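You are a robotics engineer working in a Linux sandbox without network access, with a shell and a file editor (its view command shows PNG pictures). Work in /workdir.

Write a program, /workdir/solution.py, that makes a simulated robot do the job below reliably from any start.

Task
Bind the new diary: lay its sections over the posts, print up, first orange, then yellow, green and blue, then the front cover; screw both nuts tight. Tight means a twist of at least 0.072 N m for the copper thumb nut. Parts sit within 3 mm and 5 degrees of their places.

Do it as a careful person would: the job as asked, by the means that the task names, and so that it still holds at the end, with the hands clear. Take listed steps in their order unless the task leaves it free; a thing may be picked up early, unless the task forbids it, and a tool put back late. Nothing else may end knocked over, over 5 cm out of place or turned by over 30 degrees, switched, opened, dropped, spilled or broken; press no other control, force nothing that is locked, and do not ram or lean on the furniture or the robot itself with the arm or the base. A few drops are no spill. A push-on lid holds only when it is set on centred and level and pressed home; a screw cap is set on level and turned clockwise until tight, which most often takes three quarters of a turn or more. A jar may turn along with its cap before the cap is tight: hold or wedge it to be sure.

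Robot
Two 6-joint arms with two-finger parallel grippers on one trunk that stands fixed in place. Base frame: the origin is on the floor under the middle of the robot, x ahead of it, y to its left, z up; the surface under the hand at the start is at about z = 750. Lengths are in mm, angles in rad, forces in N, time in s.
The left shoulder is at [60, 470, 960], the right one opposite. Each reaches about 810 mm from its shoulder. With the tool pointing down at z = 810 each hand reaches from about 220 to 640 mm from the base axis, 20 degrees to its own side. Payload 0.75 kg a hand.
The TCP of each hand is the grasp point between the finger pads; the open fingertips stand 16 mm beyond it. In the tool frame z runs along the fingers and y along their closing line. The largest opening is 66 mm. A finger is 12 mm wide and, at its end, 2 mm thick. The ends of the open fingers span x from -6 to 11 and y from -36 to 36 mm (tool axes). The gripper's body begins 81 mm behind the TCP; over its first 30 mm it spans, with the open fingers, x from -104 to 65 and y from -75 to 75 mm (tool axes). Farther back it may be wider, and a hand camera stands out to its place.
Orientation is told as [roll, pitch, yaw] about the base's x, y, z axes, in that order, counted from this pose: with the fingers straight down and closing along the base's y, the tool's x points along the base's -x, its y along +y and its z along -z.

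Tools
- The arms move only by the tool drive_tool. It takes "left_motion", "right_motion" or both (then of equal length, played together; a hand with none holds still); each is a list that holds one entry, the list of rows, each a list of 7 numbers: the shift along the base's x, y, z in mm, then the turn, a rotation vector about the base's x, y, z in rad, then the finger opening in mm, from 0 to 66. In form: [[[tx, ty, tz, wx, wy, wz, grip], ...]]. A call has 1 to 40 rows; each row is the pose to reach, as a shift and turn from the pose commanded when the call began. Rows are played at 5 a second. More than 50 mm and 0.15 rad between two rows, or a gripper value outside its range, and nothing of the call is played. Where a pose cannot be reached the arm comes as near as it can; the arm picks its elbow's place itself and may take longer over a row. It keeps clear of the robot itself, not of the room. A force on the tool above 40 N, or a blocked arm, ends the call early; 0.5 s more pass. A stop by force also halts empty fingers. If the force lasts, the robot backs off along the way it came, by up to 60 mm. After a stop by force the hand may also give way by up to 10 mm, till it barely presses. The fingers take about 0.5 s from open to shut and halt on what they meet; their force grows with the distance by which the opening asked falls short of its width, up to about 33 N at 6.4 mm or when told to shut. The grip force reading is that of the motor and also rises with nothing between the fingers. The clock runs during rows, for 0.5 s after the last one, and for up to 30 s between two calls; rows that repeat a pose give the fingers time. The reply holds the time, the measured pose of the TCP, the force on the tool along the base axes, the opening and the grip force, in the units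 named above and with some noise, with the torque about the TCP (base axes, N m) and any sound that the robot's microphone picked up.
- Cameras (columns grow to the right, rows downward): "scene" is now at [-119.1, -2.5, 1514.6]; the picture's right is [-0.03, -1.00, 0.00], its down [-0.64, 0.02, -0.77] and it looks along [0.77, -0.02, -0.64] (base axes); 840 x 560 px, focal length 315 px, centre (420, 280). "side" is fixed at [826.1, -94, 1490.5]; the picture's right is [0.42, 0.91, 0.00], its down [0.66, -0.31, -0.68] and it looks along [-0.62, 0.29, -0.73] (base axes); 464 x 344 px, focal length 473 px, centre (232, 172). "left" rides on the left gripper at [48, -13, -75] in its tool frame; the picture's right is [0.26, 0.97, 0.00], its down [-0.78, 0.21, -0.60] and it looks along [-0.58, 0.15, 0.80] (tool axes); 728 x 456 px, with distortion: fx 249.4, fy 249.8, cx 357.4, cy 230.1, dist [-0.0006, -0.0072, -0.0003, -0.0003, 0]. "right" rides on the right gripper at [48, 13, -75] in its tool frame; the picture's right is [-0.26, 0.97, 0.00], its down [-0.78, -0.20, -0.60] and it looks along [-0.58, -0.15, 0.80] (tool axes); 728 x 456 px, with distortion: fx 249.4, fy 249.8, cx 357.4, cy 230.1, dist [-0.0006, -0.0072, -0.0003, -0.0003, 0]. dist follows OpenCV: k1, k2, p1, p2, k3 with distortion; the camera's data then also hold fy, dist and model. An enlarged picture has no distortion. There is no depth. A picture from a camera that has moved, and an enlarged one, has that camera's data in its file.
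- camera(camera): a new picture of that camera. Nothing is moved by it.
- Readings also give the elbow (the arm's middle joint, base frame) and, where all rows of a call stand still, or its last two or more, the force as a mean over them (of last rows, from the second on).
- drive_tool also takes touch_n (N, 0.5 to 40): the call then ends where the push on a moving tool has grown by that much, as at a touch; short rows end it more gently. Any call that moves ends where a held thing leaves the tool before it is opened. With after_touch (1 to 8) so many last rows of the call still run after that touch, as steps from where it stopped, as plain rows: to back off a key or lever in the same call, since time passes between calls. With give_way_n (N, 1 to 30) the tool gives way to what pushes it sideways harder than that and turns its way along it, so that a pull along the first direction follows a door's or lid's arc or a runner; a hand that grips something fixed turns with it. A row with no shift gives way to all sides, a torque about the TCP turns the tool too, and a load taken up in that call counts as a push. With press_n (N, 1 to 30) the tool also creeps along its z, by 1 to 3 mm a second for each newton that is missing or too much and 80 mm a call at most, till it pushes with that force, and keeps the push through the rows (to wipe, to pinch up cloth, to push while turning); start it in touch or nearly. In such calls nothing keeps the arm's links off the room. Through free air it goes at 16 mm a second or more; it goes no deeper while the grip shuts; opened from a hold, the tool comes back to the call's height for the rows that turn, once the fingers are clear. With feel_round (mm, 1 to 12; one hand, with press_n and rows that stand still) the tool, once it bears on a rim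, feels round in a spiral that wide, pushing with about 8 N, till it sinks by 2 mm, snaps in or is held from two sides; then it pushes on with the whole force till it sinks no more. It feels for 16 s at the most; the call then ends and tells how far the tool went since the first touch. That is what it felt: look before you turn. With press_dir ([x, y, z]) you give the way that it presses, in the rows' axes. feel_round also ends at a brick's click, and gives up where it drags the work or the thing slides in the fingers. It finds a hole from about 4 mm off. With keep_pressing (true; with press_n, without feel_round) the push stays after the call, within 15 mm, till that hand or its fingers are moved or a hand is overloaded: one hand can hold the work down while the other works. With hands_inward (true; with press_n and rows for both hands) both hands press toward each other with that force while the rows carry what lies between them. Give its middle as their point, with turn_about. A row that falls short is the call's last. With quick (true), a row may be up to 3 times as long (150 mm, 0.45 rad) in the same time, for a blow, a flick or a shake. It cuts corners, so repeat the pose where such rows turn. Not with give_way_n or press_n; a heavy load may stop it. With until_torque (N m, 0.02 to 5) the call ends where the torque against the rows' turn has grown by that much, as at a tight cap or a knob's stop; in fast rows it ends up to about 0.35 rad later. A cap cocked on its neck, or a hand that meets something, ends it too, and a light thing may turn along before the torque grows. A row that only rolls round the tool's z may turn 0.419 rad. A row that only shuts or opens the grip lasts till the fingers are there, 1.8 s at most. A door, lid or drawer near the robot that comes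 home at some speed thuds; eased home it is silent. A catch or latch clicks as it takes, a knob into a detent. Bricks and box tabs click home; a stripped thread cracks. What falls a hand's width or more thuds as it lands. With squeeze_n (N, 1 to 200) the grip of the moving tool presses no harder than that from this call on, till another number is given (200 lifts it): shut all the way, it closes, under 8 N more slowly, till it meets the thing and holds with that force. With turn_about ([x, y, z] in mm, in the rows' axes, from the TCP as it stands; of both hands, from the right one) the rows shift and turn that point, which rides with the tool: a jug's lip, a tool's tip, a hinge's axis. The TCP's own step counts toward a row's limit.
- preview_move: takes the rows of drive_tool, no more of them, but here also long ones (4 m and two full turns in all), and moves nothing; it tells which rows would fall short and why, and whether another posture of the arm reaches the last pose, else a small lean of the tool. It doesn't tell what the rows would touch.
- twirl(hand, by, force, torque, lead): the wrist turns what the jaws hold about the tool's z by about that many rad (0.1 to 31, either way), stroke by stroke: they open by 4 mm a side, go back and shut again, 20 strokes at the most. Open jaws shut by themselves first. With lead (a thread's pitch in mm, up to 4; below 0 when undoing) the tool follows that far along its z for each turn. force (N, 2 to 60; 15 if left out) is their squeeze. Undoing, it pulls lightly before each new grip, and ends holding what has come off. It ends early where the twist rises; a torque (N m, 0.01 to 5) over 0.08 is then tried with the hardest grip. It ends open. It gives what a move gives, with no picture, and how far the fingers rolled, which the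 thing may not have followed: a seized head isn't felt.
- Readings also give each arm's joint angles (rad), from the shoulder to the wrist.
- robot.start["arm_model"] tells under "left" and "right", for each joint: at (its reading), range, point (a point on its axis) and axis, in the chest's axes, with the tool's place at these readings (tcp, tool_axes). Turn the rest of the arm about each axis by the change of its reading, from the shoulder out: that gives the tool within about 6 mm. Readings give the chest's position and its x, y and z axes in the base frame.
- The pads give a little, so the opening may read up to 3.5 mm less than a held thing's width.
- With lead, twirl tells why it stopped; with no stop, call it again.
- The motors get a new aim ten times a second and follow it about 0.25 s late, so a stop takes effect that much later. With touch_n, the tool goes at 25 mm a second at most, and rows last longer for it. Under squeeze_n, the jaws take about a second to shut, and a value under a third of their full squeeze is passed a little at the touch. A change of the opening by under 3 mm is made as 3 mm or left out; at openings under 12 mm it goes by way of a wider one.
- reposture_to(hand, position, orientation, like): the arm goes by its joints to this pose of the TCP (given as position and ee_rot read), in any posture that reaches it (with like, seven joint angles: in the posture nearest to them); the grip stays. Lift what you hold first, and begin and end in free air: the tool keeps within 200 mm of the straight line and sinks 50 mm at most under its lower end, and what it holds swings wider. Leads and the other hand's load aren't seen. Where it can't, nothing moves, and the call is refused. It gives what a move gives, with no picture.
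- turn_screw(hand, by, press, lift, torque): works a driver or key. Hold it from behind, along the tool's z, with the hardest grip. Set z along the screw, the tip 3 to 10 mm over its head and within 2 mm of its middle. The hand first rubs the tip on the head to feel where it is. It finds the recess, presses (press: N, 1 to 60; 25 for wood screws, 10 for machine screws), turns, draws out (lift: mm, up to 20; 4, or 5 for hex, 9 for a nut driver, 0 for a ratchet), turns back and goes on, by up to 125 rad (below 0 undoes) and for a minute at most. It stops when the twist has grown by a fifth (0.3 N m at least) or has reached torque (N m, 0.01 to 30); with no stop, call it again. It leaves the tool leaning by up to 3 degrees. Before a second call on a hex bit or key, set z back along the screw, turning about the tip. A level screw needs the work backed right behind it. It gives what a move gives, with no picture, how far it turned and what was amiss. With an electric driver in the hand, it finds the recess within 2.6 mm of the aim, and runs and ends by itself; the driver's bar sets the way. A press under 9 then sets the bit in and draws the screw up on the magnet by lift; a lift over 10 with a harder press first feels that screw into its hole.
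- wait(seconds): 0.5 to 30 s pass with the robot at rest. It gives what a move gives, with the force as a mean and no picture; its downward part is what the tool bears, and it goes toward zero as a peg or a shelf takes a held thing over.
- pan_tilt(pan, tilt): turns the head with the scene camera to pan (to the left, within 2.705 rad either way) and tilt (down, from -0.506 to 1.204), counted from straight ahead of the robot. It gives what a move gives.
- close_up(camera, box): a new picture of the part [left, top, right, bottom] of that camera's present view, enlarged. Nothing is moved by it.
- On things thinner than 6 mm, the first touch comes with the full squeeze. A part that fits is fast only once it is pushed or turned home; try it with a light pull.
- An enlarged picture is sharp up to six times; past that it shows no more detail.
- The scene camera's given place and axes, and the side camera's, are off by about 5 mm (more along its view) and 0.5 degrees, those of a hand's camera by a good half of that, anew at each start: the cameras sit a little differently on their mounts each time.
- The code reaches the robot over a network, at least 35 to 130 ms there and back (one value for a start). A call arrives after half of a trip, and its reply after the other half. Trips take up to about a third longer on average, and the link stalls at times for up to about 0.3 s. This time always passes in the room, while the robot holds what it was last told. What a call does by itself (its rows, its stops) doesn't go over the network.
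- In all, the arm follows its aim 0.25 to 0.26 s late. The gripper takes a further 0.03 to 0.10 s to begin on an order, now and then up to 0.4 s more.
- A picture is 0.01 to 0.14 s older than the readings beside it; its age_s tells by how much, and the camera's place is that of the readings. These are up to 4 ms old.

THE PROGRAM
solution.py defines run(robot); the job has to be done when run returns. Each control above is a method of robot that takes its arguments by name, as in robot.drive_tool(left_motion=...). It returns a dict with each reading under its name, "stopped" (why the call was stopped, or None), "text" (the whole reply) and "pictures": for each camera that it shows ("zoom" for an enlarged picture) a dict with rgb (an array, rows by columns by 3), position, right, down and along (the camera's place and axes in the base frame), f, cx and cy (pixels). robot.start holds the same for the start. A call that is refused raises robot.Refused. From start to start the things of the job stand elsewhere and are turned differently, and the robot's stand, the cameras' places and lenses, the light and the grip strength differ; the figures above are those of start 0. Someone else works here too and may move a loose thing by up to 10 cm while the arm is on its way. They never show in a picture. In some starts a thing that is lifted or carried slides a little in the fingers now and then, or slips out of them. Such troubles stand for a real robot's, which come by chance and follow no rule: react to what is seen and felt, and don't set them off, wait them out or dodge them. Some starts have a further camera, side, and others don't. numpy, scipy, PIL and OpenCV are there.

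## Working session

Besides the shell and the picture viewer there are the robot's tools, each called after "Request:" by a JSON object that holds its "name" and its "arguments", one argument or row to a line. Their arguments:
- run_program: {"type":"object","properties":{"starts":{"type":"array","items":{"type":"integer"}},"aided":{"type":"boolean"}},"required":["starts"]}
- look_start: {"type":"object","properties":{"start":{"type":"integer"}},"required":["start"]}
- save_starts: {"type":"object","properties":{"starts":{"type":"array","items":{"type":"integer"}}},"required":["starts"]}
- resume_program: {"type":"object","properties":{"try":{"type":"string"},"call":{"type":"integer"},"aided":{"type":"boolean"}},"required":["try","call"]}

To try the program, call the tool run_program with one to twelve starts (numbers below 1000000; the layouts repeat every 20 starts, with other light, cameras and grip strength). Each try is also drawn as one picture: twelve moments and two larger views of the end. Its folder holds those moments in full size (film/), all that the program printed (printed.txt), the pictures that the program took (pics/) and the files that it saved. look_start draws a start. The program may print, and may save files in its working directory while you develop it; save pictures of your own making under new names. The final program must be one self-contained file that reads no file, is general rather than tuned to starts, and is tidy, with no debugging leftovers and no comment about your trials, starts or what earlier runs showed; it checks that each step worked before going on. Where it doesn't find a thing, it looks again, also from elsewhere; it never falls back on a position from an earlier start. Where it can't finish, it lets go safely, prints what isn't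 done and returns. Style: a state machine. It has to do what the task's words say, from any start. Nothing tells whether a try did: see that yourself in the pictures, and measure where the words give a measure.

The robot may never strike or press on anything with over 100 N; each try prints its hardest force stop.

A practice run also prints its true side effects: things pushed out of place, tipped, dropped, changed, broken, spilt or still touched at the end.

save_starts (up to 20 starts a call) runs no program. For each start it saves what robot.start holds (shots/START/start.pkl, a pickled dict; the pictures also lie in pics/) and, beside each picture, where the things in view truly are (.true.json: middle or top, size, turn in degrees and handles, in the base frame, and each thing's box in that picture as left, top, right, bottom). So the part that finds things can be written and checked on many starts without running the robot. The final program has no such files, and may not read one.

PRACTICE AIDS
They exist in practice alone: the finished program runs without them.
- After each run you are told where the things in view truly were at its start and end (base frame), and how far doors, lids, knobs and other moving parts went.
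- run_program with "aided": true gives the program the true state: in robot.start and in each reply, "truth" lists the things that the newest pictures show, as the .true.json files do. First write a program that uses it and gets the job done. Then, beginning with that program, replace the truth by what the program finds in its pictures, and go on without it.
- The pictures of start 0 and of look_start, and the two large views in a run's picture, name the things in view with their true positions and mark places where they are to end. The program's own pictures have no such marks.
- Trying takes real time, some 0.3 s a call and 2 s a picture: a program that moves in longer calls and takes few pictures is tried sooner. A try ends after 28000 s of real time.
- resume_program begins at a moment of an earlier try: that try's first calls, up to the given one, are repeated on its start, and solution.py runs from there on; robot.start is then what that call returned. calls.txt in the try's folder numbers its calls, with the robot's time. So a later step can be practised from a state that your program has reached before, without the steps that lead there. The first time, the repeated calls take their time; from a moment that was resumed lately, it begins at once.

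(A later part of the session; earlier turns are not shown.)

```bash
cd /workdir && cat src/f_job.py
```

```text
# ---------------------------------------------------------------- grasps

def direction(degrees):
    return np.array([np.cos(np.radians(degrees)), np.sin(np.radians(degrees)), 0])


# Tool poses in a part's frame: the left hand takes a corner, the right hand the fore edge.
LEFT_GRASP = frame(-Z, direction(140), [63, -41, 0])
RIGHT_GRASP = frame(Z, direction(68), [-20, -44, 0])
HAND_OVER_POSE = Pose(np.c_[Y, -Z, -X], [320, -30, 962])
CRADLE_GRASP, CRADLE_WALL = frame(X, Y - Z, [-74.5, -67, -20]), 28.0

# Rough joint angles that select the arm's posture.
LEFT_AT_SORTER = np.array([1.5, 0.2, 0, 1.8, -0.9, 1.2, 1.8])
LEFT_AT_HAND_OVER = np.array([0.8, 0.2, 0, 1.8, 0.9, 0.7, -1.3])
RIGHT_AT_HAND_OVER = np.array([0.9, 0.2, 0, 1.5, 0.3, 1.2, -0.7])
RIGHT_AT_CRADLE = np.array([0.6, 0.4, 0, 2.0, 2.4, 1.2, -1.4])

NUT_OPENING = 34.0
HAND_POINTS = np.vstack([a + share * (b - a) for solid in hand_solids(NUT_OPENING)
                         for a, b in solid.corners[solid.edges[:, 2:]] for share in np.linspace(0, 1, 9)])


def nut_grasp(tilt):
    """Tool pose in a nut's frame, leaning by so many degrees, with the finger tips level with the underside."""
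    axes = rot(Y * np.radians(tilt)) @ TOOL_DOWN
    tool = Pose(axes, 7 * Z - (2.5 if tilt else 0.0) * axes[:, 0])
    return tool.advanced(-tool([[-5, 0, 16], [10, 0, 16]])[:, 2].min() / axes[2, 2])


def clearance(points, obstacles):
    """A lower bound on the distance of the points from the obstacles."""
    return min((pose.inv()(points) @ solid.planes[:, :3].T + solid.planes[:, 3]).max(1).min()
               for solids, pose in obstacles for solid in solids)


def roomiest_grasp(arm, place, tilt, obstacles):
    """The tool pose round a nut at the place that leaves the hand most room, or None."""
    tools = [flat_pose(place, yaw) @ nut_grasp(tilt) for yaw in range(0, 360, 10)]
    rated = [(min(clearance(tool(HAND_POINTS), obstacles), 25), tool)
             for tool in tools if not arm.overreach(tool, 3).any()]
    rated.sort(key=lambda entry: tuple(-np.array([entry[0], -entry[1].R[0, 0]])))
    return first(tool for room, tool in rated if room > 3 and unstrained(arm.upright(tool)))


def unstrained(q):
    return q is not None and abs(q[6]) < 2.8


# ---------------------------------------------------------------- the job

TIGHT = 0.072           # N m
TWIST_DOUBT = 0.04      # N m by which a twist measured at the motor may be off
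STROKE = 0.75 * np.pi   # the wrist rolls from -STROKE to STROKE, so each grip lies across the one before
SEAT = POSTS[0, 2] - 1.7
MOST_STEPS, MOST_SETBACKS = 150, 12


class State(Enum):
    SURVEY = auto()
    CALIBRATE = auto()
    CHOOSE = auto()
    FETCH = auto()
    HAND_OVER = auto()
    THREAD = auto()
    LOWER = auto()
    CHECK_PART = auto()
    SLIDE_CRADLE = auto()
    FIND_NUT = auto()
    PICK_NUT = auto()
    PASS_NUT = auto()
    SET_NUT = auto()
    REGRIP_NUT = auto()
    TIGHTEN = auto()
    RECOVER = auto()
    FINISH = auto()


class Binder:
    """The state machine; each state is a method of the same name that returns the next state."""

    def __init__(self, robot):
        self.rig = Rig(robot)
        self.left, self.right = self.rig.arms
        self.cradle = self.sorter = None     # poses on the desk
        self.calibrated = False
        self.held = None                     # pose of the carried thing in the tool's frame
        self.laid = []                       # poses of the parts on the posts, in the cradle's frame
        self.loose_nuts, self.relay = [], None
        self.post = None                     # number of the post that is being worked on
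        self.screwed, self.twists = {}, {}   # by post: height of the nut's underside, twist that it has borne
        self.seats = {}                      # by post: height of the hand when the nut was seated
        self.slide, self.slid = np.zeros(3), np.zeros(3)
        self.failed = []

    def run(self, state=State.SURVEY):
        for _ in range(MOST_STEPS):
            if state is State.FINISH or len(self.failed) > MOST_SETBACKS:
                break
            try:
                state = getattr(self, state.name.lower())()
            except Trouble as trouble:
                print(f"{state.name}: {trouble}")
                self.failed.append(state)
                state = State.RECOVER
        self.finish()

    # ---- what is known

    @property
    def part(self):
        return PARTS[len(self.laid)]

    @property
    def table(self):
        return self.cradle.p[2] - CRADLE_HEIGHT if self.cradle else TABLE

    @property
    def stack_top(self):
        return sum(part.thickness for part in PARTS[:len(self.laid)])

    def on_post(self, post, height):
        return self.cradle([*POSTS[post, :2], height])

    def arm_bodies(self):
        return self.left.bodies() + self.right.bodies()

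    def stack(self):
        return ([(part.solids, self.cradle @ pose) for part, pose in zip(PARTS, self.laid)]
                + [(NUT, Pose(None, self.on_post(post, height))) for post, height in self.screwed.items()])

    def put_cradle(self, pose):
        self.cradle = flat_pose([*pose.p[:2], self.table + CRADLE_HEIGHT], np.degrees(rotvec(pose.R)[2]))

    # ---- looking

    def park(self, *arms):
        for arm in arms:
            rest = arm.upright(Pose(TOOL_DOWN, [270, 440 * np.sign(arm.kin.shoulder[1]), 1030]))
            if np.abs(rest - arm.wish).max() > 0.1:
                arm.rise()
                arm.swing(rest)

    def desk_view(self):
        return self.rig.look(np.array([DESK.min(0), DESK.max(0), DESK.min(0) * [1, -1, 1]]) + Z * TABLE, margin=40)

    def desk_views(self):
        """The desk as the head sees it, and then, for as long as more is asked for, as the hands see it."""
        self.park(self.right, self.left)
        yield self.desk_view()
        for arm, side in ((self.left, 1), (self.right, -1)):
            for x, y in ((300, 60), (480, 60), (500, 250), (300, 250)):
                target = np.array([x, side * y, self.table])
                bearing = np.degrees(np.arctan2(*(target - arm.kin.shoulder)[1::-1]))
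                q = first(camera_posture(arm, target, bearing, elevation, 330) for elevation in (90, 80, 70, 60))
                if q is not None and arm.grip:
                    arm.grip = 66
                    arm.swing(q)
                    yield self.rig.look(target, arm, margin=150)
            self.park(arm)

    def find_cradle(self):
        for view in self.desk_views():
            around = self.arm_bodies()
            fit = max((Fit([view], CRADLE, guess, on_desk(8, 4),
                           around + [(part.solids, guess @ pose) for part, pose in zip(PARTS, self.laid)])
                       for guess in [self.cradle, *cradle_guesses(view, self.table)] if guess),
                      key=lambda fit: fit.quality)
            if fit.quality > 0.55:
                self.put_cradle(fit.pose)
                return
        raise Trouble("the cradle was not found")

    def watch_posts(self):
        """Bring the left camera to where it sees the spine from the side."""
        spine = self.cradle(POSTS.mean(0))
        self.left.grip = 66
        self.left.swing(first(camera_posture(self.left, spine, -80, elevation, distance)
                              for elevation in (38, 30) for distance in range(220, 600, 20)))

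    def sight_part(self, guess):
        """The present part's pose, measured against the cradle from the head and from the left hand."""
        rig, part = self.rig, self.part
        points = np.vstack([guess(part.corners), self.cradle(corners_of(CRADLE))])
        views = [rig.look(points, None, 8), rig.look(points, self.left, 8)]
        around = self.arm_bodies() + self.stack() + [(part.solids, guess)]
        self.put_cradle(locate("the cradle", views, CRADLE, self.cradle, on_desk(1, 0.6), around, 0.5))
        for view in views:
            fit = Fit([view], CRADLE, self.cradle, spread(0.7, 0.15), around)
            view.pose = self.cradle @ fit.pose.inv() @ view.pose
        around = self.arm_bodies() + self.stack() + [(CRADLE, self.cradle)]
        return locate(part.name, views, part.solids, guess, spread(2, 2), around)

    def sight_holes(self):
        """Measure how the right hand holds the part; returns its holes' places from the tops of the posts."""
        seen = self.sight_part(self.right.pose @ self.held)
        self.held = self.right.pose.inv() @ seen
        return (self.cradle.inv() @ seen)(self.part.holes) - POSTS

    def sight_nut(self, arm, place, doubt):
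        view = self.rig.look(place + 5 * Z, arm, 15 + 4 * doubt)
        return locate("the nut", [view], NUT, Pose(None, place), spread([doubt, doubt, 0.1], 0), arm.bodies(),
                      0.22, spacing=3).p

    # ---- getting ready

    def survey(self):
        self.park(self.right, self.left)
        self.rig.prepare_cameras()
        self.find_cradle()
        return State.CALIBRATE

    def calibrate(self):
        """Each hand looks at the cradle from many sides, which shows how far its joints read wrong."""
        rig, cradle = self.rig, self.cradle
        corners = cradle(corners_of(CRADLE))
        view = rig.look(corners)
        sightings = [(None, view, Fit([view], CRADLE, cradle, spread(5, 0.6, cradle.p - view.pose.p)))]
        for arm in rig.arms:
            reach = cradle.p - arm.kin.shoulder
            bearing, side = np.degrees(np.arctan2(reach[1], reach[0])), np.sign(reach[1])
            for turn, elevation, roll in ((0, 75, -100), (-40, 50, -40), (35, 45, 0), (0, 85, 0),
                                          (0, 40, 20), (-35, 65, 70), (30, 60, 110), (0, 75, 150)):
                q = first(camera_posture(arm, cradle.p, bearing + side * turn, elevation - 0.12 * farther,
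                                         230 + farther, side * roll) for farther in range(0, 290, 20))
                if q is not None:
                    arm.swing(q)
                    view = rig.look(corners, arm, margin=35)
                    prior = spread(5, 3, cradle.p - view.pose.p)
                    sightings.append((arm, view, Fit([view], CRADLE, cradle, prior, arm.bodies())))
            self.park(arm)
        sightings = [sighting for sighting in sightings if sighting[2].quality > 0.65]
        while all(sum(s[0] is arm for s in sightings) >= count for arm, count in zip((None, *rig.arms), (1, 4, 4))):
            self.cradle, misfits = adjust(rig, cradle, sightings)
            if misfits.max() < 4.5:
                self.calibrated = True
                return State.CHOOSE
            del sightings[misfits.argmax()]
        raise Trouble("the cameras do not agree on the cradle")

    def choose(self):
        """The next piece of work."""
        if len(self.laid) < len(PARTS):
            return State.FETCH
        self.post = first(post for post in (*self.screwed, 1, 0) if post not in self.twists)
        if self.post is None:
            self.slide = -self.slid
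            return State.SLIDE_CRADLE if np.linalg.norm(self.slid) > 12 else State.FINISH
        tool = Pose(None, self.cradle(POSTS[self.post])) @ nut_grasp(0)
        if self.right.overreach(tool, 14).any():
            self.slide = -self.right.overreach(tool, 30)
            return State.SLIDE_CRADLE
        return State.REGRIP_NUT if self.post in self.screwed else State.FIND_NUT

    # ---- laying the parts

    def find_sorter(self):
        """Returns the slot of each part that is still to be laid."""
        for view in self.desk_views():
            arms = self.arm_bodies()
            fit, slots = max(((Fit([view], filled_sorter(slots), guess, on_desk(8, 4), arms), slots)
                              for guess, slots in sorter_guesses(view, self.table, PARTS[len(self.laid):])),
                             key=lambda entry: entry[0].quality)
            if fit.quality > 0.5:
                self.sorter = fit.pose
                return slots
        raise Trouble("the sorter with the remaining parts was not found")

    def fetch(self):
        """The left hand draws the part out of the sorter."""
        rig, left, part = self.rig, self.left, self.part
        slots = self.find_sorter()
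        self.park(self.right, left)
        solids, arms = filled_sorter(slots), self.arm_bodies()
        view = rig.look(self.sorter(corners_of(solids)))
        self.sorter = locate("the sorter", [view], solids, self.sorter, on_desk(3, 2), arms)
        around = [(filled_sorter({other: y for other, y in slots.items() if other is not part}), self.sorter)]
        standing = locate(part.name, [view], part.solids, self.sorter @ part.in_slot(slots[part]),
                          spread([3, 1, 1], [3, 0.3, 1], Z * part.half[1]), around + arms)
        ready = (standing @ LEFT_GRASP).advanced(-45)
        left.grip = 26
        left.swing(left.solve(ready.shifted(Z * 50), LEFT_AT_SORTER))
        left.move(ready, speed=10)
        view = rig.look(standing([[74, -52, 0], [74, 10, 0], [0, -52, 0]]), left)
        standing = locate(part.name, [view], part.solids, standing, sideways(standing), around + self.arm_bodies(), 0.3)
        self.take_part(left, standing, LEFT_GRASP)
        left.berth = left.wish
        left.rise()
        left.confirm(part.thickness, part.name)
        return State.HAND_OVER

    def take_part(self, arm, pose, grasp):
        tool = pose @ grasp
        arm.move(tool.advanced(-36), speed=8)
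        arm.settle(tool.advanced(-36).p, tolerance=2.5)
        arm.move(tool, speed=8)
        arm.settle(tool.p, tolerance=1.0)
        arm.grasp(self.part.thickness, self.part.name)
        self.held = arm.pose.inv() @ pose
        arm.cargo = self.held(self.part.corners)

    def hand_over(self):
        """The right hand takes the part by its fore edge, so that it can lay it down print up."""
        rig, left, right, part = self.rig, self.left, self.right, self.part
        left.swing(left.solve(HAND_OVER_POSE @ self.held.inv(), LEFT_AT_HAND_OVER))
        offered = left.pose @ self.held
        view = rig.look(offered(part.corners))
        offered = locate(part.name, [view], part.solids, offered, in_fingers(offered), self.arm_bodies())
        ready = (offered @ RIGHT_GRASP).advanced(-45)
        right.grip = 26
        right.swing(right.solve(ready.shifted(-70 * Y), RIGHT_AT_HAND_OVER))
        right.move(ready)
        view = rig.look(offered([[-74, -52, 0], [30, -52, 0], [-20, 50, 0]]), right)
        offered = locate(part.name, [view], part.solids, offered, sideways(offered), self.arm_bodies(), 0.3)
        self.take_part(right, offered, RIGHT_GRASP)
        right.berth = right.solve(self.tool_for_holes_at(POSTS[0, 2]), RIGHT_AT_CRADLE)
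        left.release(26)
        left.move(left.goal.advanced(-50), left.goal.advanced(-50).shifted(120 * Y))
        right.confirm(part.thickness, part.name)
        return State.THREAD

    def tool_for_holes_at(self, height):
        """The holes stand on the posts' lines; the lower they are, the more the hand leans to clear the desk."""
        lean = rot(-X * max(0.07, (30 - height) / 171))
        holes = Pose(lean, [0, POSTS[0, 1], height]) @ Pose(None, -self.part.holes.mean(0))
        return self.cradle @ holes @ self.held.inv()

    def thread(self):
        """Bring the holes over the tops of the posts; if they bear on them, lift and try a little aside."""
        right, part, top = self.right, self.part, POSTS[0, 2]
        right.swing(right.solve(self.tool_for_holes_at(top + 110), RIGHT_AT_CRADLE))
        self.watch_posts()
        right.move(self.tool_for_holes_at(top + 14), speed=10)
        for aside in (0 * X, 0 * X, X, -X, Y, -Y):
            self.sight_holes()
            right.move(self.tool_for_holes_at(top + 4), speed=3)
            right.settle(self.cradle(POSTS.mean(0) + 4 * Z), self.held(part.holes.mean(0)), 1.0, (1, 1, 0.4))
            self.sight_holes()
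            right.move(self.tool_for_holes_at(top + 3), speed=3)
            right.sink(self.cradle(POSTS.mean(0) + aside - 5 * Z), self.held(part.holes.mean(0)), 0.5)
            if self.sight_holes()[:, 2].max() < -1.8:
                return State.LOWER
            right.relax()
            right.move(right.goal.shifted(10 * Z), speed=3)
        raise Trouble(f"{part.name} does not go over the posts")

    def lower(self):
        right = self.right
        right.relax()
        right.move(self.tool_for_holes_at(min(self.stack_top + 2, POSTS[0, 2] - 6)), speed=1.5)
        right.release(12)
        right.move(right.goal.shifted(self.cradle.R @ [-5, -42, 2]), speed=5)
        right.rise()
        return State.CHECK_PART

    def check_part(self):
        part = self.part
        place = Pose(None, [0, POSTS[0, 1] - part.holes[0, 1], self.stack_top + part.half[2]])
        seen = self.sight_part(self.cradle @ place)
        seen = self.cradle.inv() @ seen
        error = place.step_to(seen)
        if np.linalg.norm(error[:2]) > 3 or abs(error[2]) > 3 or np.linalg.norm(error[3:]) > np.radians(5):
            raise Trouble(f"{part.name} does not lie in its place")
        self.laid.append(seen)
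        return State.CHOOSE

    # ---- the nuts

    def slide_cradle(self):
        """Draw the cradle nearer when a post is beyond the arm's length, and push it back afterwards."""
        right = self.right
        self.find_cradle()
        before, tool = self.cradle.p, self.cradle @ CRADLE_GRASP
        right.grip = 50
        right.swing(right.upright(tool.advanced(-40).shifted(130 * Z)))
        right.move(tool.advanced(-40), speed=10)
        right.settle(tool.advanced(-40).p, tolerance=2.0)
        right.move(tool, speed=6)
        right.grasp(CRADLE_WALL, "the cradle")
        right.move(right.goal.shifted(self.slide), speed=3)
        right.release(50)
        right.move(right.goal.advanced(-40), speed=6)
        self.find_cradle()
        self.slid += self.cradle.p - before
        if np.linalg.norm(self.cradle.p - before - self.slide) > 12:
            raise Trouble("the cradle did not slide as planned")
        return State.CHOOSE

    def obstacles(self):
        book = box((-89, 89), (-65, 67), (-CRADLE_HEIGHT, 0), "brown"), box((-77, 77), (-56, 56), (0, STACK_HEIGHT), "navy")
        trunk = box((-200, 190), (-600, 600), (0, 833), "black")
        return [(book, self.cradle), (SORTER, self.sorter), ([trunk], Pose()),
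                *((NUT, Pose(None, place)) for place in (*self.loose_nuts[1:], *self.cradle(POSTS - 6 * Z)))]

    def find_nut(self):
        for view in self.desk_views():
            around = [(CRADLE, self.cradle), (SORTER, self.sorter), *self.stack(), *self.arm_bodies()]
            fits = sorted(nuts_in(view, self.table, around),
                          key=lambda fit: (fit.quality < 0.7, np.linalg.norm(fit.pose.p - self.right.kin.shoulder)))
            self.loose_nuts = [fit.pose.p for fit in fits]
            if self.loose_nuts:
                return State.PICK_NUT
        raise Trouble("no loose nut was found")

    def plan_pick(self):
        """The arm, its grasp, and the pose at which it passes the nut on if the right hand cannot take it upright."""
        nut, obstacles = self.loose_nuts[0], self.obstacles()
        tool = roomiest_grasp(self.right, nut, 0, obstacles)
        if tool:
            return self.right, tool, None
        spots = self.cradle([(x, y, -CRADLE_HEIGHT) for x in range(-80, 101, 15) for y in range(100, 180, 15)])
        spots = sorted(spots, key=lambda spot: np.linalg.norm(spot - self.left.kin.shoulder))
        spots = [spot for spot in spots if clearance([spot + 5 * Z], obstacles) > 32
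                 and not self.right.overreach(Pose(TOOL_DOWN, spot), 12).any()
                 and roomiest_grasp(self.right, spot, 0, obstacles)]
        for tilt in sorted(range(-48, 49, 4), key=abs):
            for arm in (self.right, self.left):
                tool = roomiest_grasp(arm, nut, tilt, obstacles)
                relay = tool and first(roomiest_grasp(arm, spot, tilt, obstacles) for spot in spots)
                if relay:
                    return arm, tool, relay
        self.loose_nuts.reverse()
        raise Trouble("no hand can get at the nut")

    def descend(self, arm, tool, height, seed=None):
        """Come down from free air to the given height above a tool pose."""
        above = arm.raised(tool, FREE_AIR + 25 - tool.p[2])
        arm.swing(arm.upright(above) if seed is None else arm.solve(above, seed))
        arm.move(arm.raised(tool, (above.p[2] - tool.p[2] + height) / 2), arm.raised(tool, height), speed=10)

    def touch_down(self, arm, tool):
        """Feel for the desk with the finger tips."""
        height = arm.sink(tool.p - 8 * Z, tolerance=0.9)
        arm.relax()
        if abs(height - tool.p[2]) > 6:
            raise Trouble(f"the {arm.side} hand does not come down on the desk")

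    def pick_nut(self):
        arm, tool, self.relay = self.plan_pick()
        self.park(self.left if arm is self.right else self.right)
        arm.grip = NUT_OPENING
        self.descend(arm, tool, 26)
        nut = self.sight_nut(arm, self.loose_nuts[0], 4)
        tool = tool.shifted(nut - self.loose_nuts[0])
        arm.move(tool.shifted(19 * Z), tool.shifted(6 * Z), speed=5)
        self.touch_down(arm, tool)
        self.held = Pose(arm.pose.R.T, arm.pose.inv()(nut) * [1, 0, 1])
        arm.grasp(NUT_WIDTH, "the nut")
        arm.berth = arm.wish
        arm.rise()
        arm.confirm(NUT_WIDTH, "the nut")
        return State.PASS_NUT if self.relay else State.SET_NUT

    def pass_nut(self):
        """Stand the nut beside the cradle, where the right hand can take it from straight above."""
        arm = self.left if self.left.holds(NUT_WIDTH) else self.right
        self.descend(arm, self.relay, 7)
        self.touch_down(arm, self.relay)
        arm.confirm(NUT_WIDTH, "the nut")
        self.loose_nuts[0] = np.array([*(arm.pose @ self.held).p[:2], self.table])
        arm.release(NUT_OPENING)
        arm.rise()
        return State.PICK_NUT

    def stroke_start(self, height):
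        """Joints that hold a nut on the present post with the wrist wound back."""
        q = self.right.upright(Pose(None, self.on_post(self.post, height)) @ nut_grasp(0))
        if q is None:
            raise Trouble("the right arm does not reach the post")
        return np.r_[q[:6], -STROKE]

    def set_nut(self):
        """Press the nut lightly onto the post; it is seated when it sinks deeper than it does beside its hole."""
        right, top = self.right, POSTS[0, 2]
        q = self.stroke_start(top)
        self.descend(right, right.true_pose(q), 32, q)
        tip, carried = self.on_post(self.post, top), right.pose @ self.held
        views, hand = [self.rig.look([tip, carried.p], right)], right.bodies()
        tip = locate("the post", views, POST_TIP, Pose(None, tip), spread([2, 2, 0.1], 0), hand, 0.3, 2).p
        self.put_cradle(self.cradle.shifted(tip - self.on_post(self.post, top)))
        carried = Fit(views, NUT, carried, spread([1.5, 0.2, 0.2], 0.2, axes=right.pose.R), hand, 2).pose
        self.held = right.pose.inv() @ carried
        underside, heights = self.held.p, []
        for aside in (4 * Y, 0 * X, 0 * X, 1.3 * X, -1.3 * X, -1.3 * Y, 1.3 * Y, 2.6 * X, -2.6 * X):
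            target = tip + right.pose.R @ aside
            right.move(right.goal.shifted(target + 4 * Z - right.goal(underside)), speed=4)
            right.settle(target + 3 * Z, underside, 1.5)
            heights.append(right.sink(target - 6 * Z, underside, 0.5 if heights else 1.0))
            right.confirm(NUT_WIDTH, "the nut")
            if heights[-1] < max(heights) - 0.9:
                self.screwed[self.post], self.seats[self.post], right.berth = SEAT, right.pose.p[2], None
                return State.TIGHTEN
            right.relax()
            right.move(right.goal.shifted(4 * Z), speed=3)
        raise Trouble("the nut does not go onto the post")

    def grip_point(self):
        """Where the hand takes the screwed nut: as the nut sinks, the finger tips stay behind, clear of the cover."""
        sunk = SEAT - self.screwed[self.post]
        return np.r_[self.on_post(self.post, 0)[:2], self.seats[self.post] + 0.5 - 0.5 * sunk]

    def grip_screwed_nut(self):
        right, expected = self.right, self.on_post(self.post, self.screwed[self.post])
        self.put_cradle(self.cradle.shifted(self.sight_nut(right, expected, 2.5) - expected))
        target = self.grip_point()
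        if right.pose.p[2] > target[2] + 8:
            right.move(Pose(right.goal.R, target + 16 * Z), Pose(right.goal.R, target + 3 * Z), speed=5)
        right.settle(target, tolerance=0.8, weights=(1, 1, 0.7))
        right.grasp(NUT_WIDTH, "the nut")

    def regrip_nut(self):
        q = self.stroke_start(STACK_HEIGHT)
        self.right.grip = NUT_OPENING
        self.descend(self.right, self.right.true_pose(q), 28, q)
        self.grip_screwed_nut()
        return State.TIGHTEN

    def tighten(self):
        """Turn the nut stroke by stroke; once it resists, measure its twist against that of the idle wrist."""
        right, post, turned = self.right, self.post, 0.0
        for _ in range(18):
            before = right.joints[6]
            ran_free = right.roll(STROKE, 0.14, until_torque=TIGHT)
            turn = right.joints[6] - before
            turned += turn
            self.screwed[post] = max(self.screwed[post] - PITCH * turn / (2 * np.pi), STACK_HEIGHT)
            NOTE('stroke', round(turn, 2), round(turned / 6.283, 2), right.pose.p - self.on_post(post, STACK_HEIGHT + 16), right.gap, right.read('torque')[2])
            right.relax()
            right.release(NUT_OPENING)
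            right.settle(self.grip_point() + 0.5 * Z, tolerance=1.5, weights=(0.5, 0.5, 1))
            right.roll(-STROKE - (0 if ran_free else 0.5), 0.4)
            idle = None if ran_free else right.twist_after(0.25)
            self.grip_screwed_nut()
            if not ran_free:
                twist = right.twist_after(0.25) - idle
                NOTE('twist', idle, twist, right.pose.p - self.on_post(post, STACK_HEIGHT + 16), right.gap)
                if twist > TIGHT + TWIST_DOUBT:
                    self.twists = {post: twist} if turned > 1 else {**self.twists, post: twist}
                    right.release(NUT_OPENING)
                    right.rise()
                    return State.CHOOSE
        raise Trouble("the nut does not get tight")

    # ---- setbacks and the end

    def withdraw(self, arm):
        """Open the hand a little, draw it off whatever it is near and lift it."""
        arm.release(min(66.0, max(arm.gap + 10, 14.0)))
        if arm.goal.R[2, 2] > -0.9:
            with suppress(Trouble):
                arm.move(arm.goal.advanced(-40), speed=5)
        arm.rise()

    def recover(self):
        """Get the hands into free air and go on from what they hold."""
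        left, right = self.left, self.right
        laying = len(self.laid) < len(PARTS)
        carrier = first(arm for arm in self.rig.arms
                        if arm.berth is not None and arm.holds(self.part.thickness if laying else NUT_WIDTH))
        for arm in (right, left):
            if arm is not carrier:
                self.withdraw(arm)
                self.park(arm)
        if not self.calibrated:
            return State.SURVEY
        if carrier is left:
            left.rise()
            return State.HAND_OVER if laying else State.PASS_NUT
        self.find_cradle()
        if carrier is right:
            return State.THREAD if laying else State.PASS_NUT if self.relay else State.SET_NUT
        if self.failed[-1] in (State.THREAD, State.LOWER) or self.failed[-2:].count(State.CHECK_PART) == 1 and self.failed[-1] is State.CHECK_PART:
            self.watch_posts()
            return State.CHECK_PART
        return State.CHOOSE

    def finish(self):
        """Set down whatever is still held, clear the hands and say how the job stands."""
        for arm in (self.right, self.left):
            if arm.berth is not None:
                with suppress(Trouble):
                    arm.rise()
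                    arm.swing(arm.solve(arm.raised(arm.true_pose(arm.berth), 130), arm.berth))
                    arm.move(arm.true_pose(arm.berth).shifted(2 * Z), speed=5)
            with suppress(Trouble):
                if arm.lowest(arm.wish) < FREE_AIR - 10 or not arm.grip:
                    self.withdraw(arm)
                self.park(arm)
        if np.linalg.norm(self.slid) > 25:
            self.slide = -self.slid
            with suppress(Trouble):
                self.slide_cradle()
        undone = [f"{part.name} is not on the posts" for part in PARTS[len(self.laid):]]
        undone += [f"the {name} nut is not {'tight' if post in self.screwed else 'on its post'}"
                   for post, name in enumerate(("near", "far")) if post not in self.twists]
        if undone:
            print("Not done: " + "; ".join(undone) + ".")
        else:
            print("The diary is bound; the nuts bear {:.2f} and {:.2f} N m.".format(*self.twists.values()))


def run(robot):
    Binder(robot).run()
```

```bash
cd /workdir && cat src/a_kin.py src/b_arm.py
```

```text
from contextlib import suppress
from enum import Enum, auto

import cv2
import numpy as np
from scipy.optimize import least_squares, linear_sum_assignment
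from scipy.spatial import ConvexHull
from scipy.spatial.transform import Rotation

X, Y, Z = np.eye(3)
OCTAHEDRON = np.r_[np.eye(3), -np.eye(3)]
TOOL_DOWN = np.diag([-1.0, 1.0, -1.0])


# ---------------------------------------------------------------- geometry

def unit(v):
    v = np.asarray(v, float)
    return v / np.linalg.norm(v, axis=-1, keepdims=True)


def rot(vector):
    return cv2.Rodrigues(np.asarray(vector, float))[0]


def rotvec(matrix):
    return Rotation.from_matrix(matrix).as_rotvec()


class Pose:
    """A rigid frame: the columns of R are its axes, p is its origin."""

    def __init__(self, R=None, p=None):
        self.R = np.eye(3) if R is None else np.array(R, float)
        self.p = np.zeros(3) if p is None else np.array(p, float)

    def __matmul__(self, other):
        return Pose(self.R @ other.R, self.R @ other.p + self.p)

    def __call__(self, points):
        return np.asarray(points, float) @ self.R.T + self.p

    def inv(self):
        return Pose(self.R.T, -self.R.T @ self.p)

    def shifted(self, shift):
        return Pose(self.R, self.p + shift)

    def advanced(self, distance):
        return self.shifted(distance * self.R[:, 2])

    def turned(self, vector, about=None):
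        about = self.p if about is None else np.asarray(about, float)
        turn = rot(vector)
        return Pose(turn @ self.R, about + turn @ (self.p - about))

    def step_to(self, other):
        return np.r_[other.p - self.p, rotvec(other.R @ self.R.T)]

    def stepped(self, step):
        return Pose(rot(step[3:6]) @ self.R, self.p + step[:3])


def flat_pose(position, yaw):
    return Pose(rot(Z * np.radians(yaw)), position)


def frame(y, z, p):
    z = unit(z)
    x = unit(np.cross(y, z))
    return Pose(np.c_[x, np.cross(z, x), z], p)


# ---------------------------------------------------------------- arms

LONGEST_STRETCH = 598.0    # from shoulder to wrist, with the elbow still a little bent
FREE_AIR = 890.0           # nothing on the desk stands higher


class Kinematics:
    """Forward and inverse kinematics from the arm model that the robot reports."""

    def __init__(self, model, chest):
        self.at = np.array(model["at"])
        self.low, self.high = np.array(model["range"]).T
        self.points = chest(model["point"])
        self.axes = np.array(model["axis"]) @ chest.R.T
        self.joints = [i for i in range(7) if self.high[i] > self.low[i]]
        axes = model["tool_axes"]
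        self.tool = chest @ frame(axes[1], axes[2], model["tcp"])
        self.shoulder = self.points[1]
        self.hand_length = np.linalg.norm(self.tool.p - self.points[5])

    def chain(self, q):
        link, points, axes = Pose(), self.points.copy(), np.zeros((7, 3))
        for i in self.joints:
            points[i], axes[i] = link(self.points[i]), link.R @ unit(self.axes[i])
            link = link.turned(axes[i] * (q[i] - self.at[i]), points[i])
        return link @ self.tool, points, axes

    def forward(self, q):
        return self.chain(q)[0]

    def jacobian(self, q):
        pose, points, axes = self.chain(q)
        return pose, np.c_[np.cross(axes, pose.p - points), axes].T

    def inverse(self, goal, seed, margin=0.05):
        """Joint angles near the seed that reach the goal, or None."""
        q = np.array(seed, float)
        weight = np.array([1, 1, 1, 200, 200, 200.0])
        for _ in range(80):
            pose, jacobian = self.jacobian(q)
            error = pose.step_to(goal) * weight
            if np.linalg.norm(error) < 0.02:
                return q
            jacobian = jacobian * weight[:, None]
            step = jacobian.T @ np.linalg.solve(jacobian @ jacobian.T + 25 * np.eye(6), error)
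            q += step * min(1.0, 0.3 / np.abs(step).max())
            q[self.joints] = np.clip(q, self.low + margin, self.high - margin)[self.joints]
        return None

    def load(self, q):
        """Rough torque of the arm's own weight about each joint, in N m."""
        tool, points, axes = self.chain(q)
        torque = np.zeros(7)
        for last, mass, centre in ((1, 0.8, (points[1] + points[3]) / 2), (3, 0.7, (points[3] + points[5]) / 2),
                                   (6, 0.8, tool([-10, 0, -120]))):
            arm = (centre - points)[:last + 1] / 1000
            torque[:last + 1] += 9.81 * mass * (arm[:, 0] * axes[:last + 1, 1] - arm[:, 1] * axes[:last + 1, 0])
        return torque


class Trouble(Exception):
    """A step did not work out."""


class Arm:
    """One arm, driven to true poses: calibration, sag and joint friction are allowed for."""

    SAG = np.array([0, 2.9, 0, 2.8, 12, 10, 0]) * 1e-3        # rad per N m
    STICTION = np.array([4, 8.5, 0, 5.5, 2, 2, 3.5]) * 1e-3   # rad that a command leads a moving joint
    MOST_EXTRA = np.array([12, 20, 0, 25, 40, 40, 40]) * 1e-3  # rad of further lead; this bounds a push to some newtons
    BIG = [0, 1, 3]

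    def __init__(self, rig, side):
        self.rig, self.side = rig, side
        start = rig.robot.start
        chest = Pose(np.array(start["chest axes"]).T, start["chest position"])
        self.kin = Kinematics(start["arm_model"][side], chest)
        self.base, self.offsets, self.flex = Pose(), np.zeros(7), np.zeros(7)
        self.given_mount = self.mount = None
        self.grip = 66.0
        self.cargo, self.berth = np.zeros((0, 3)), None
        self.aim, self.wish, self.in_step = self.read_pose, self.joints, False
        self.push, self.extra = np.zeros(7), np.zeros(7)

    def read(self, name):
        return np.array(self.rig.reading[f"{self.side}_{name}"], float)

    @property
    def gap(self):
        return float(self.read("finger_gap"))

    @property
    def read_pose(self):
        turn = Rotation.from_euler("xyz", self.read("ee_rot")).as_matrix()
        return Pose(turn @ TOOL_DOWN, self.read("position"))

    def joints_at(self, read_pose):
        coarse = self.read("joint angles")
        fine = self.kin.inverse(read_pose, coarse, -0.1)
        return coarse if fine is None else fine

    @property
    def joints(self):
        return self.joints_at(self.read_pose)

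    def true_pose(self, q):
        return self.base @ self.kin.forward(q + self.offsets + self.flex * self.kin.load(q))

    @property
    def pose(self):
        return self.true_pose(self.joints)

    @property
    def goal(self):
        return self.true_pose(self.wish)

    def solve(self, goal, seed=None):
        """Joint readings at which the tool truly stands at the goal, or None."""
        seed = self.wish if seed is None else seed
        q = self.kin.inverse(self.base.inv() @ goal, seed + self.offsets, 0.06)
        return None if q is None else q - self.offsets - self.flex * self.kin.load(q)

    def require(self, goal, seed=None):
        q = self.solve(goal, seed)
        if q is None:
            raise Trouble(f"the {self.side} arm does not reach")
        return q

    def overreach(self, pose, spare=0.0):
        """The level shift by which a tool pose lies beyond the arm's length; zero if it is within."""
        span = pose.advanced(-self.kin.hand_length).p - self.base(self.kin.shoulder)
        level = span * [1, 1, 0]
        longest = np.sqrt(max((LONGEST_STRETCH - spare) ** 2 - span[2] ** 2, 0))
        return unit(level) * max(np.linalg.norm(level) - longest, 0)

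    def upright(self, goal):
        """Joints for a goal with the wrist bent downwards and the arm not fully stretched, or None."""
        if self.overreach(goal, -4).any():
            return None
        for roll in (0, -2, 2):
            q = self.solve(goal, np.array([0.8, 0.2, 0, 1.6, 0, 1.3, roll]))
            if q is not None and q[5] > 0.15:
                return q
        return None

    def raised(self, pose, height):
        """The pose lifted, and drawn towards the shoulder as far as the arm's length demands."""
        pose = pose.shifted(Z * height)
        return pose.shifted(-self.overreach(pose, -2))

    def command(self, q):
        """The pose to ask for so that the joints arrive at q."""
        self.push = np.clip(self.push + (q - self.wish) / 0.002, -1, 1)
        self.wish = q
        return self.kin.forward(np.clip(q - self.SAG * self.kin.load(q) + self.STICTION * self.push + self.extra,
                                        self.kin.low, self.kin.high))

    def follow(self, path, **options):
        """Drive through the joint positions, one to a row; returns False if a rising twist ended the move."""
        for first in range(0, len(path), 40):
            poses = [self.command(q) for q in path[first:first + 40]]
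            rows = [[*map(float, self.aim.step_to(pose)), float(self.grip)] for pose in poses]
            try:
                reply = self.rig.call("drive_tool", **{f"{self.side}_motion": [rows]}, **options)
            except Trouble:
                self.lose_step()
                raise
            self.aim = poses[-1]
            if reply["stopped"]:
                self.lose_step()
                if "torque grew" in reply["stopped"]:
                    return False
                raise Trouble(f"the {self.side} arm was stopped: {reply['stopped']}")
            if "out of reach" in reply["text"]:
                self.lose_step()
        return True

    def lose_step(self):
        """After a move that ended by itself the commanded pose can only be estimated."""
        self.wish, self.push, self.extra, self.in_step = self.joints, np.zeros(7), np.zeros(7), False
        self.aim = self.command(self.wish)

    def regain_step(self):
        """In free air, an absolute command makes the commanded pose known again."""
        if not self.in_step:
            self.aim = self.command(self.wish)
            self.rig.call("reposture_to", hand=self.side, position=self.aim.p.tolist(), like=self.wish.tolist(),
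                          orientation=Rotation.from_matrix(self.aim.R @ TOOL_DOWN).as_euler("xyz").tolist())
            self.in_step = True

    def move(self, *goals, speed=15.0):
        """Straight lines through the goals; the speed is in mm a row."""
        path = [self.wish]
        for start, goal in zip([self.goal, *goals], goals):
            step = start.step_to(goal)
            count = int(max(np.linalg.norm(step[:3]), 200 * np.linalg.norm(step[3:])) / speed) + 1
            for i in range(count):
                path.append(self.require(start.stepped(step * (i + 1) / count), path[-1]))
        self.follow(path[1:])

    def lowest(self, q):
        return self.true_pose(q)(np.vstack([HAND_HULL, self.cargo]))[:, 2].min()

    def rise(self):
        """Straight up into free air, slowly at first."""
        start, lack = self.goal, FREE_AIR + 5 - self.lowest(self.wish)
        if lack > 10:
            self.move(self.raised(start, min(lack, 40)), speed=5)
        if lack > 50:
            self.move(self.raised(start, 20 + lack / 2), self.raised(start, lack))

    def swing(self, end):
        """A free move in joint space, raised at the shoulder so that hand and cargo stay in free air."""
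        if end is None:
            raise Trouble(f"the {self.side} arm does not reach")
        self.regain_step()
        self.extra[:] = 0
        path = self.wish + np.linspace(0, 1, 41)[:, None] * (end - self.wish)
        lowest = np.array([self.lowest(q) for q in path])
        lack = np.maximum(np.linspace(*np.minimum(lowest[[0, -1]], FREE_AIR), 41) - lowest, 0)
        bump = np.sin(np.linspace(0, np.pi, 41))
        radius = np.array([np.linalg.norm((self.kin.forward(q).p - self.kin.shoulder)[:2]) for q in path])
        path[:, 1] -= bump * np.max(lack[1:-1] / bump[1:-1] / np.maximum(radius[1:-1], 200))
        poses = [self.kin.forward(q) for q in path]
        steps = np.array([a.step_to(b) for a, b in zip(poses, poses[1:])])
        effort = np.max([np.linalg.norm(steps[:, :3], axis=1) / 24, np.linalg.norm(steps[:, 3:], axis=1) / 0.08,
                         np.abs(np.diff(path, axis=0)).max(1) / 0.1], axis=0)
        effort = np.r_[0, np.cumsum(effort + 1e-6)]
        count = int(effort[-1]) + 3
        times = effort[-1] * (1 - np.cos(np.pi * np.arange(1, count + 1) / count)) / 2
        self.follow(np.stack([np.interp(times, effort, joint) for joint in path.T], axis=1))

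    def take_stock(self):
        """Count on from where the joints are, leaving the command as it is."""
        q = self.joints
        self.extra, self.wish = np.clip(self.extra + self.wish - q, -self.MOST_EXTRA, self.MOST_EXTRA), q

    def nudge(self, shift, point):
        """Shift a tool point a little with the three big joints alone, which answer most evenly."""
        self.take_stock()
        tool, centres, axes = self.kin.chain(self.wish)
        change = np.zeros(7)
        change[self.BIG] = np.linalg.solve(np.cross(axes, tool(point) - centres)[self.BIG].T, shift)
        self.follow([self.wish + change])
        self.take_stock()

    def settle(self, target, point=(0, 0, 0), tolerance=0.7, weights=(1, 1, 1)):
        """Nudge until the tool point is at the target."""
        for allowed in [tolerance] * 7 + [1.5 * tolerance] * 4 + [tolerance + 1.5] * 5:
            error = target - self.pose(point)
            if np.linalg.norm(error * weights) < allowed:
                return
            self.nudge(error * min(0.8, 3.2 / np.linalg.norm(error)), point)
        raise Trouble(f"the {self.side} hand is held back")

    def sink(self, target, point=(0, 0, 0), tolerance=0.7):
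        """Lower a tool point plumb towards the target until it is there or bears on something; returns its height."""
        unanswered = 0.0
        for attempt in range(30):
            before = self.pose(point)
            error = target - before
            if error[2] > -0.5 or unanswered > 5.5:
                break
            step = 1.6 * ramp(np.linalg.norm(error[:2]) / (tolerance + 0.02 * attempt), 1.7, 1)
            self.nudge([*np.clip(0.8 * error[:2], -2, 2), -step], point)
            unanswered = max(unanswered + step - 2 * (before[2] - self.pose(point)[2]), 0)
        return self.pose(point)[2]

    def relax(self):
        """Stop pushing; friction keeps the joints where they are."""
        self.take_stock()
        self.extra[self.BIG] = self.push[self.BIG] = 0
        self.follow([self.wish])

    def roll(self, angle, speed, **options):
        """Turn the last joint alone to the angle, at so many rad a row; returns False if a twist stopped it."""
        angles = np.linspace(self.wish[6], angle, int(abs(angle - self.wish[6]) / speed) + 2)[1:]
        return self.follow([np.r_[self.wish[:6], value] for value in angles], **options)

    def twist_after(self, turn):
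        """The twist that the wrist gives at the end of a short, slow clockwise turn, in N m."""
        self.roll(self.wish[6] + turn, 0.06)
        twists = [self.read("torque")[2]]
        for _ in range(3):
            self.rig.call("wait", seconds=0.5)
            twists.append(self.read("torque")[2])
        return float(np.mean(twists))

    def set_grip(self, opening):
        self.grip = opening
        self.follow([self.wish] * 3)

    def holds(self, width):
        return self.grip == 0 and max(width - 3.5, 0.8) < self.gap < width + 3

    def confirm(self, width, name):
        if not self.holds(width):
            raise Trouble(f"the {self.side} hand does not hold {name}")

    def grasp(self, width, name):
        self.set_grip(0)
        if not self.holds(width):
            self.set_grip(0)
        self.confirm(width, name)

    def release(self, opening):
        self.cargo, self.berth = np.zeros((0, 3)), None
        self.set_grip(opening)

    def bodies(self):
        """The hand and the forearm, as things that hide others."""
        joints = self.kin.chain(self.joints)[1]
        forearm = Solid((joints[[3, 5], None] + 35 * OCTAHEDRON).reshape(-1, 3), "black", False)
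        return [(hand_solids(self.gap), self.pose), ([forearm], Pose())]
```

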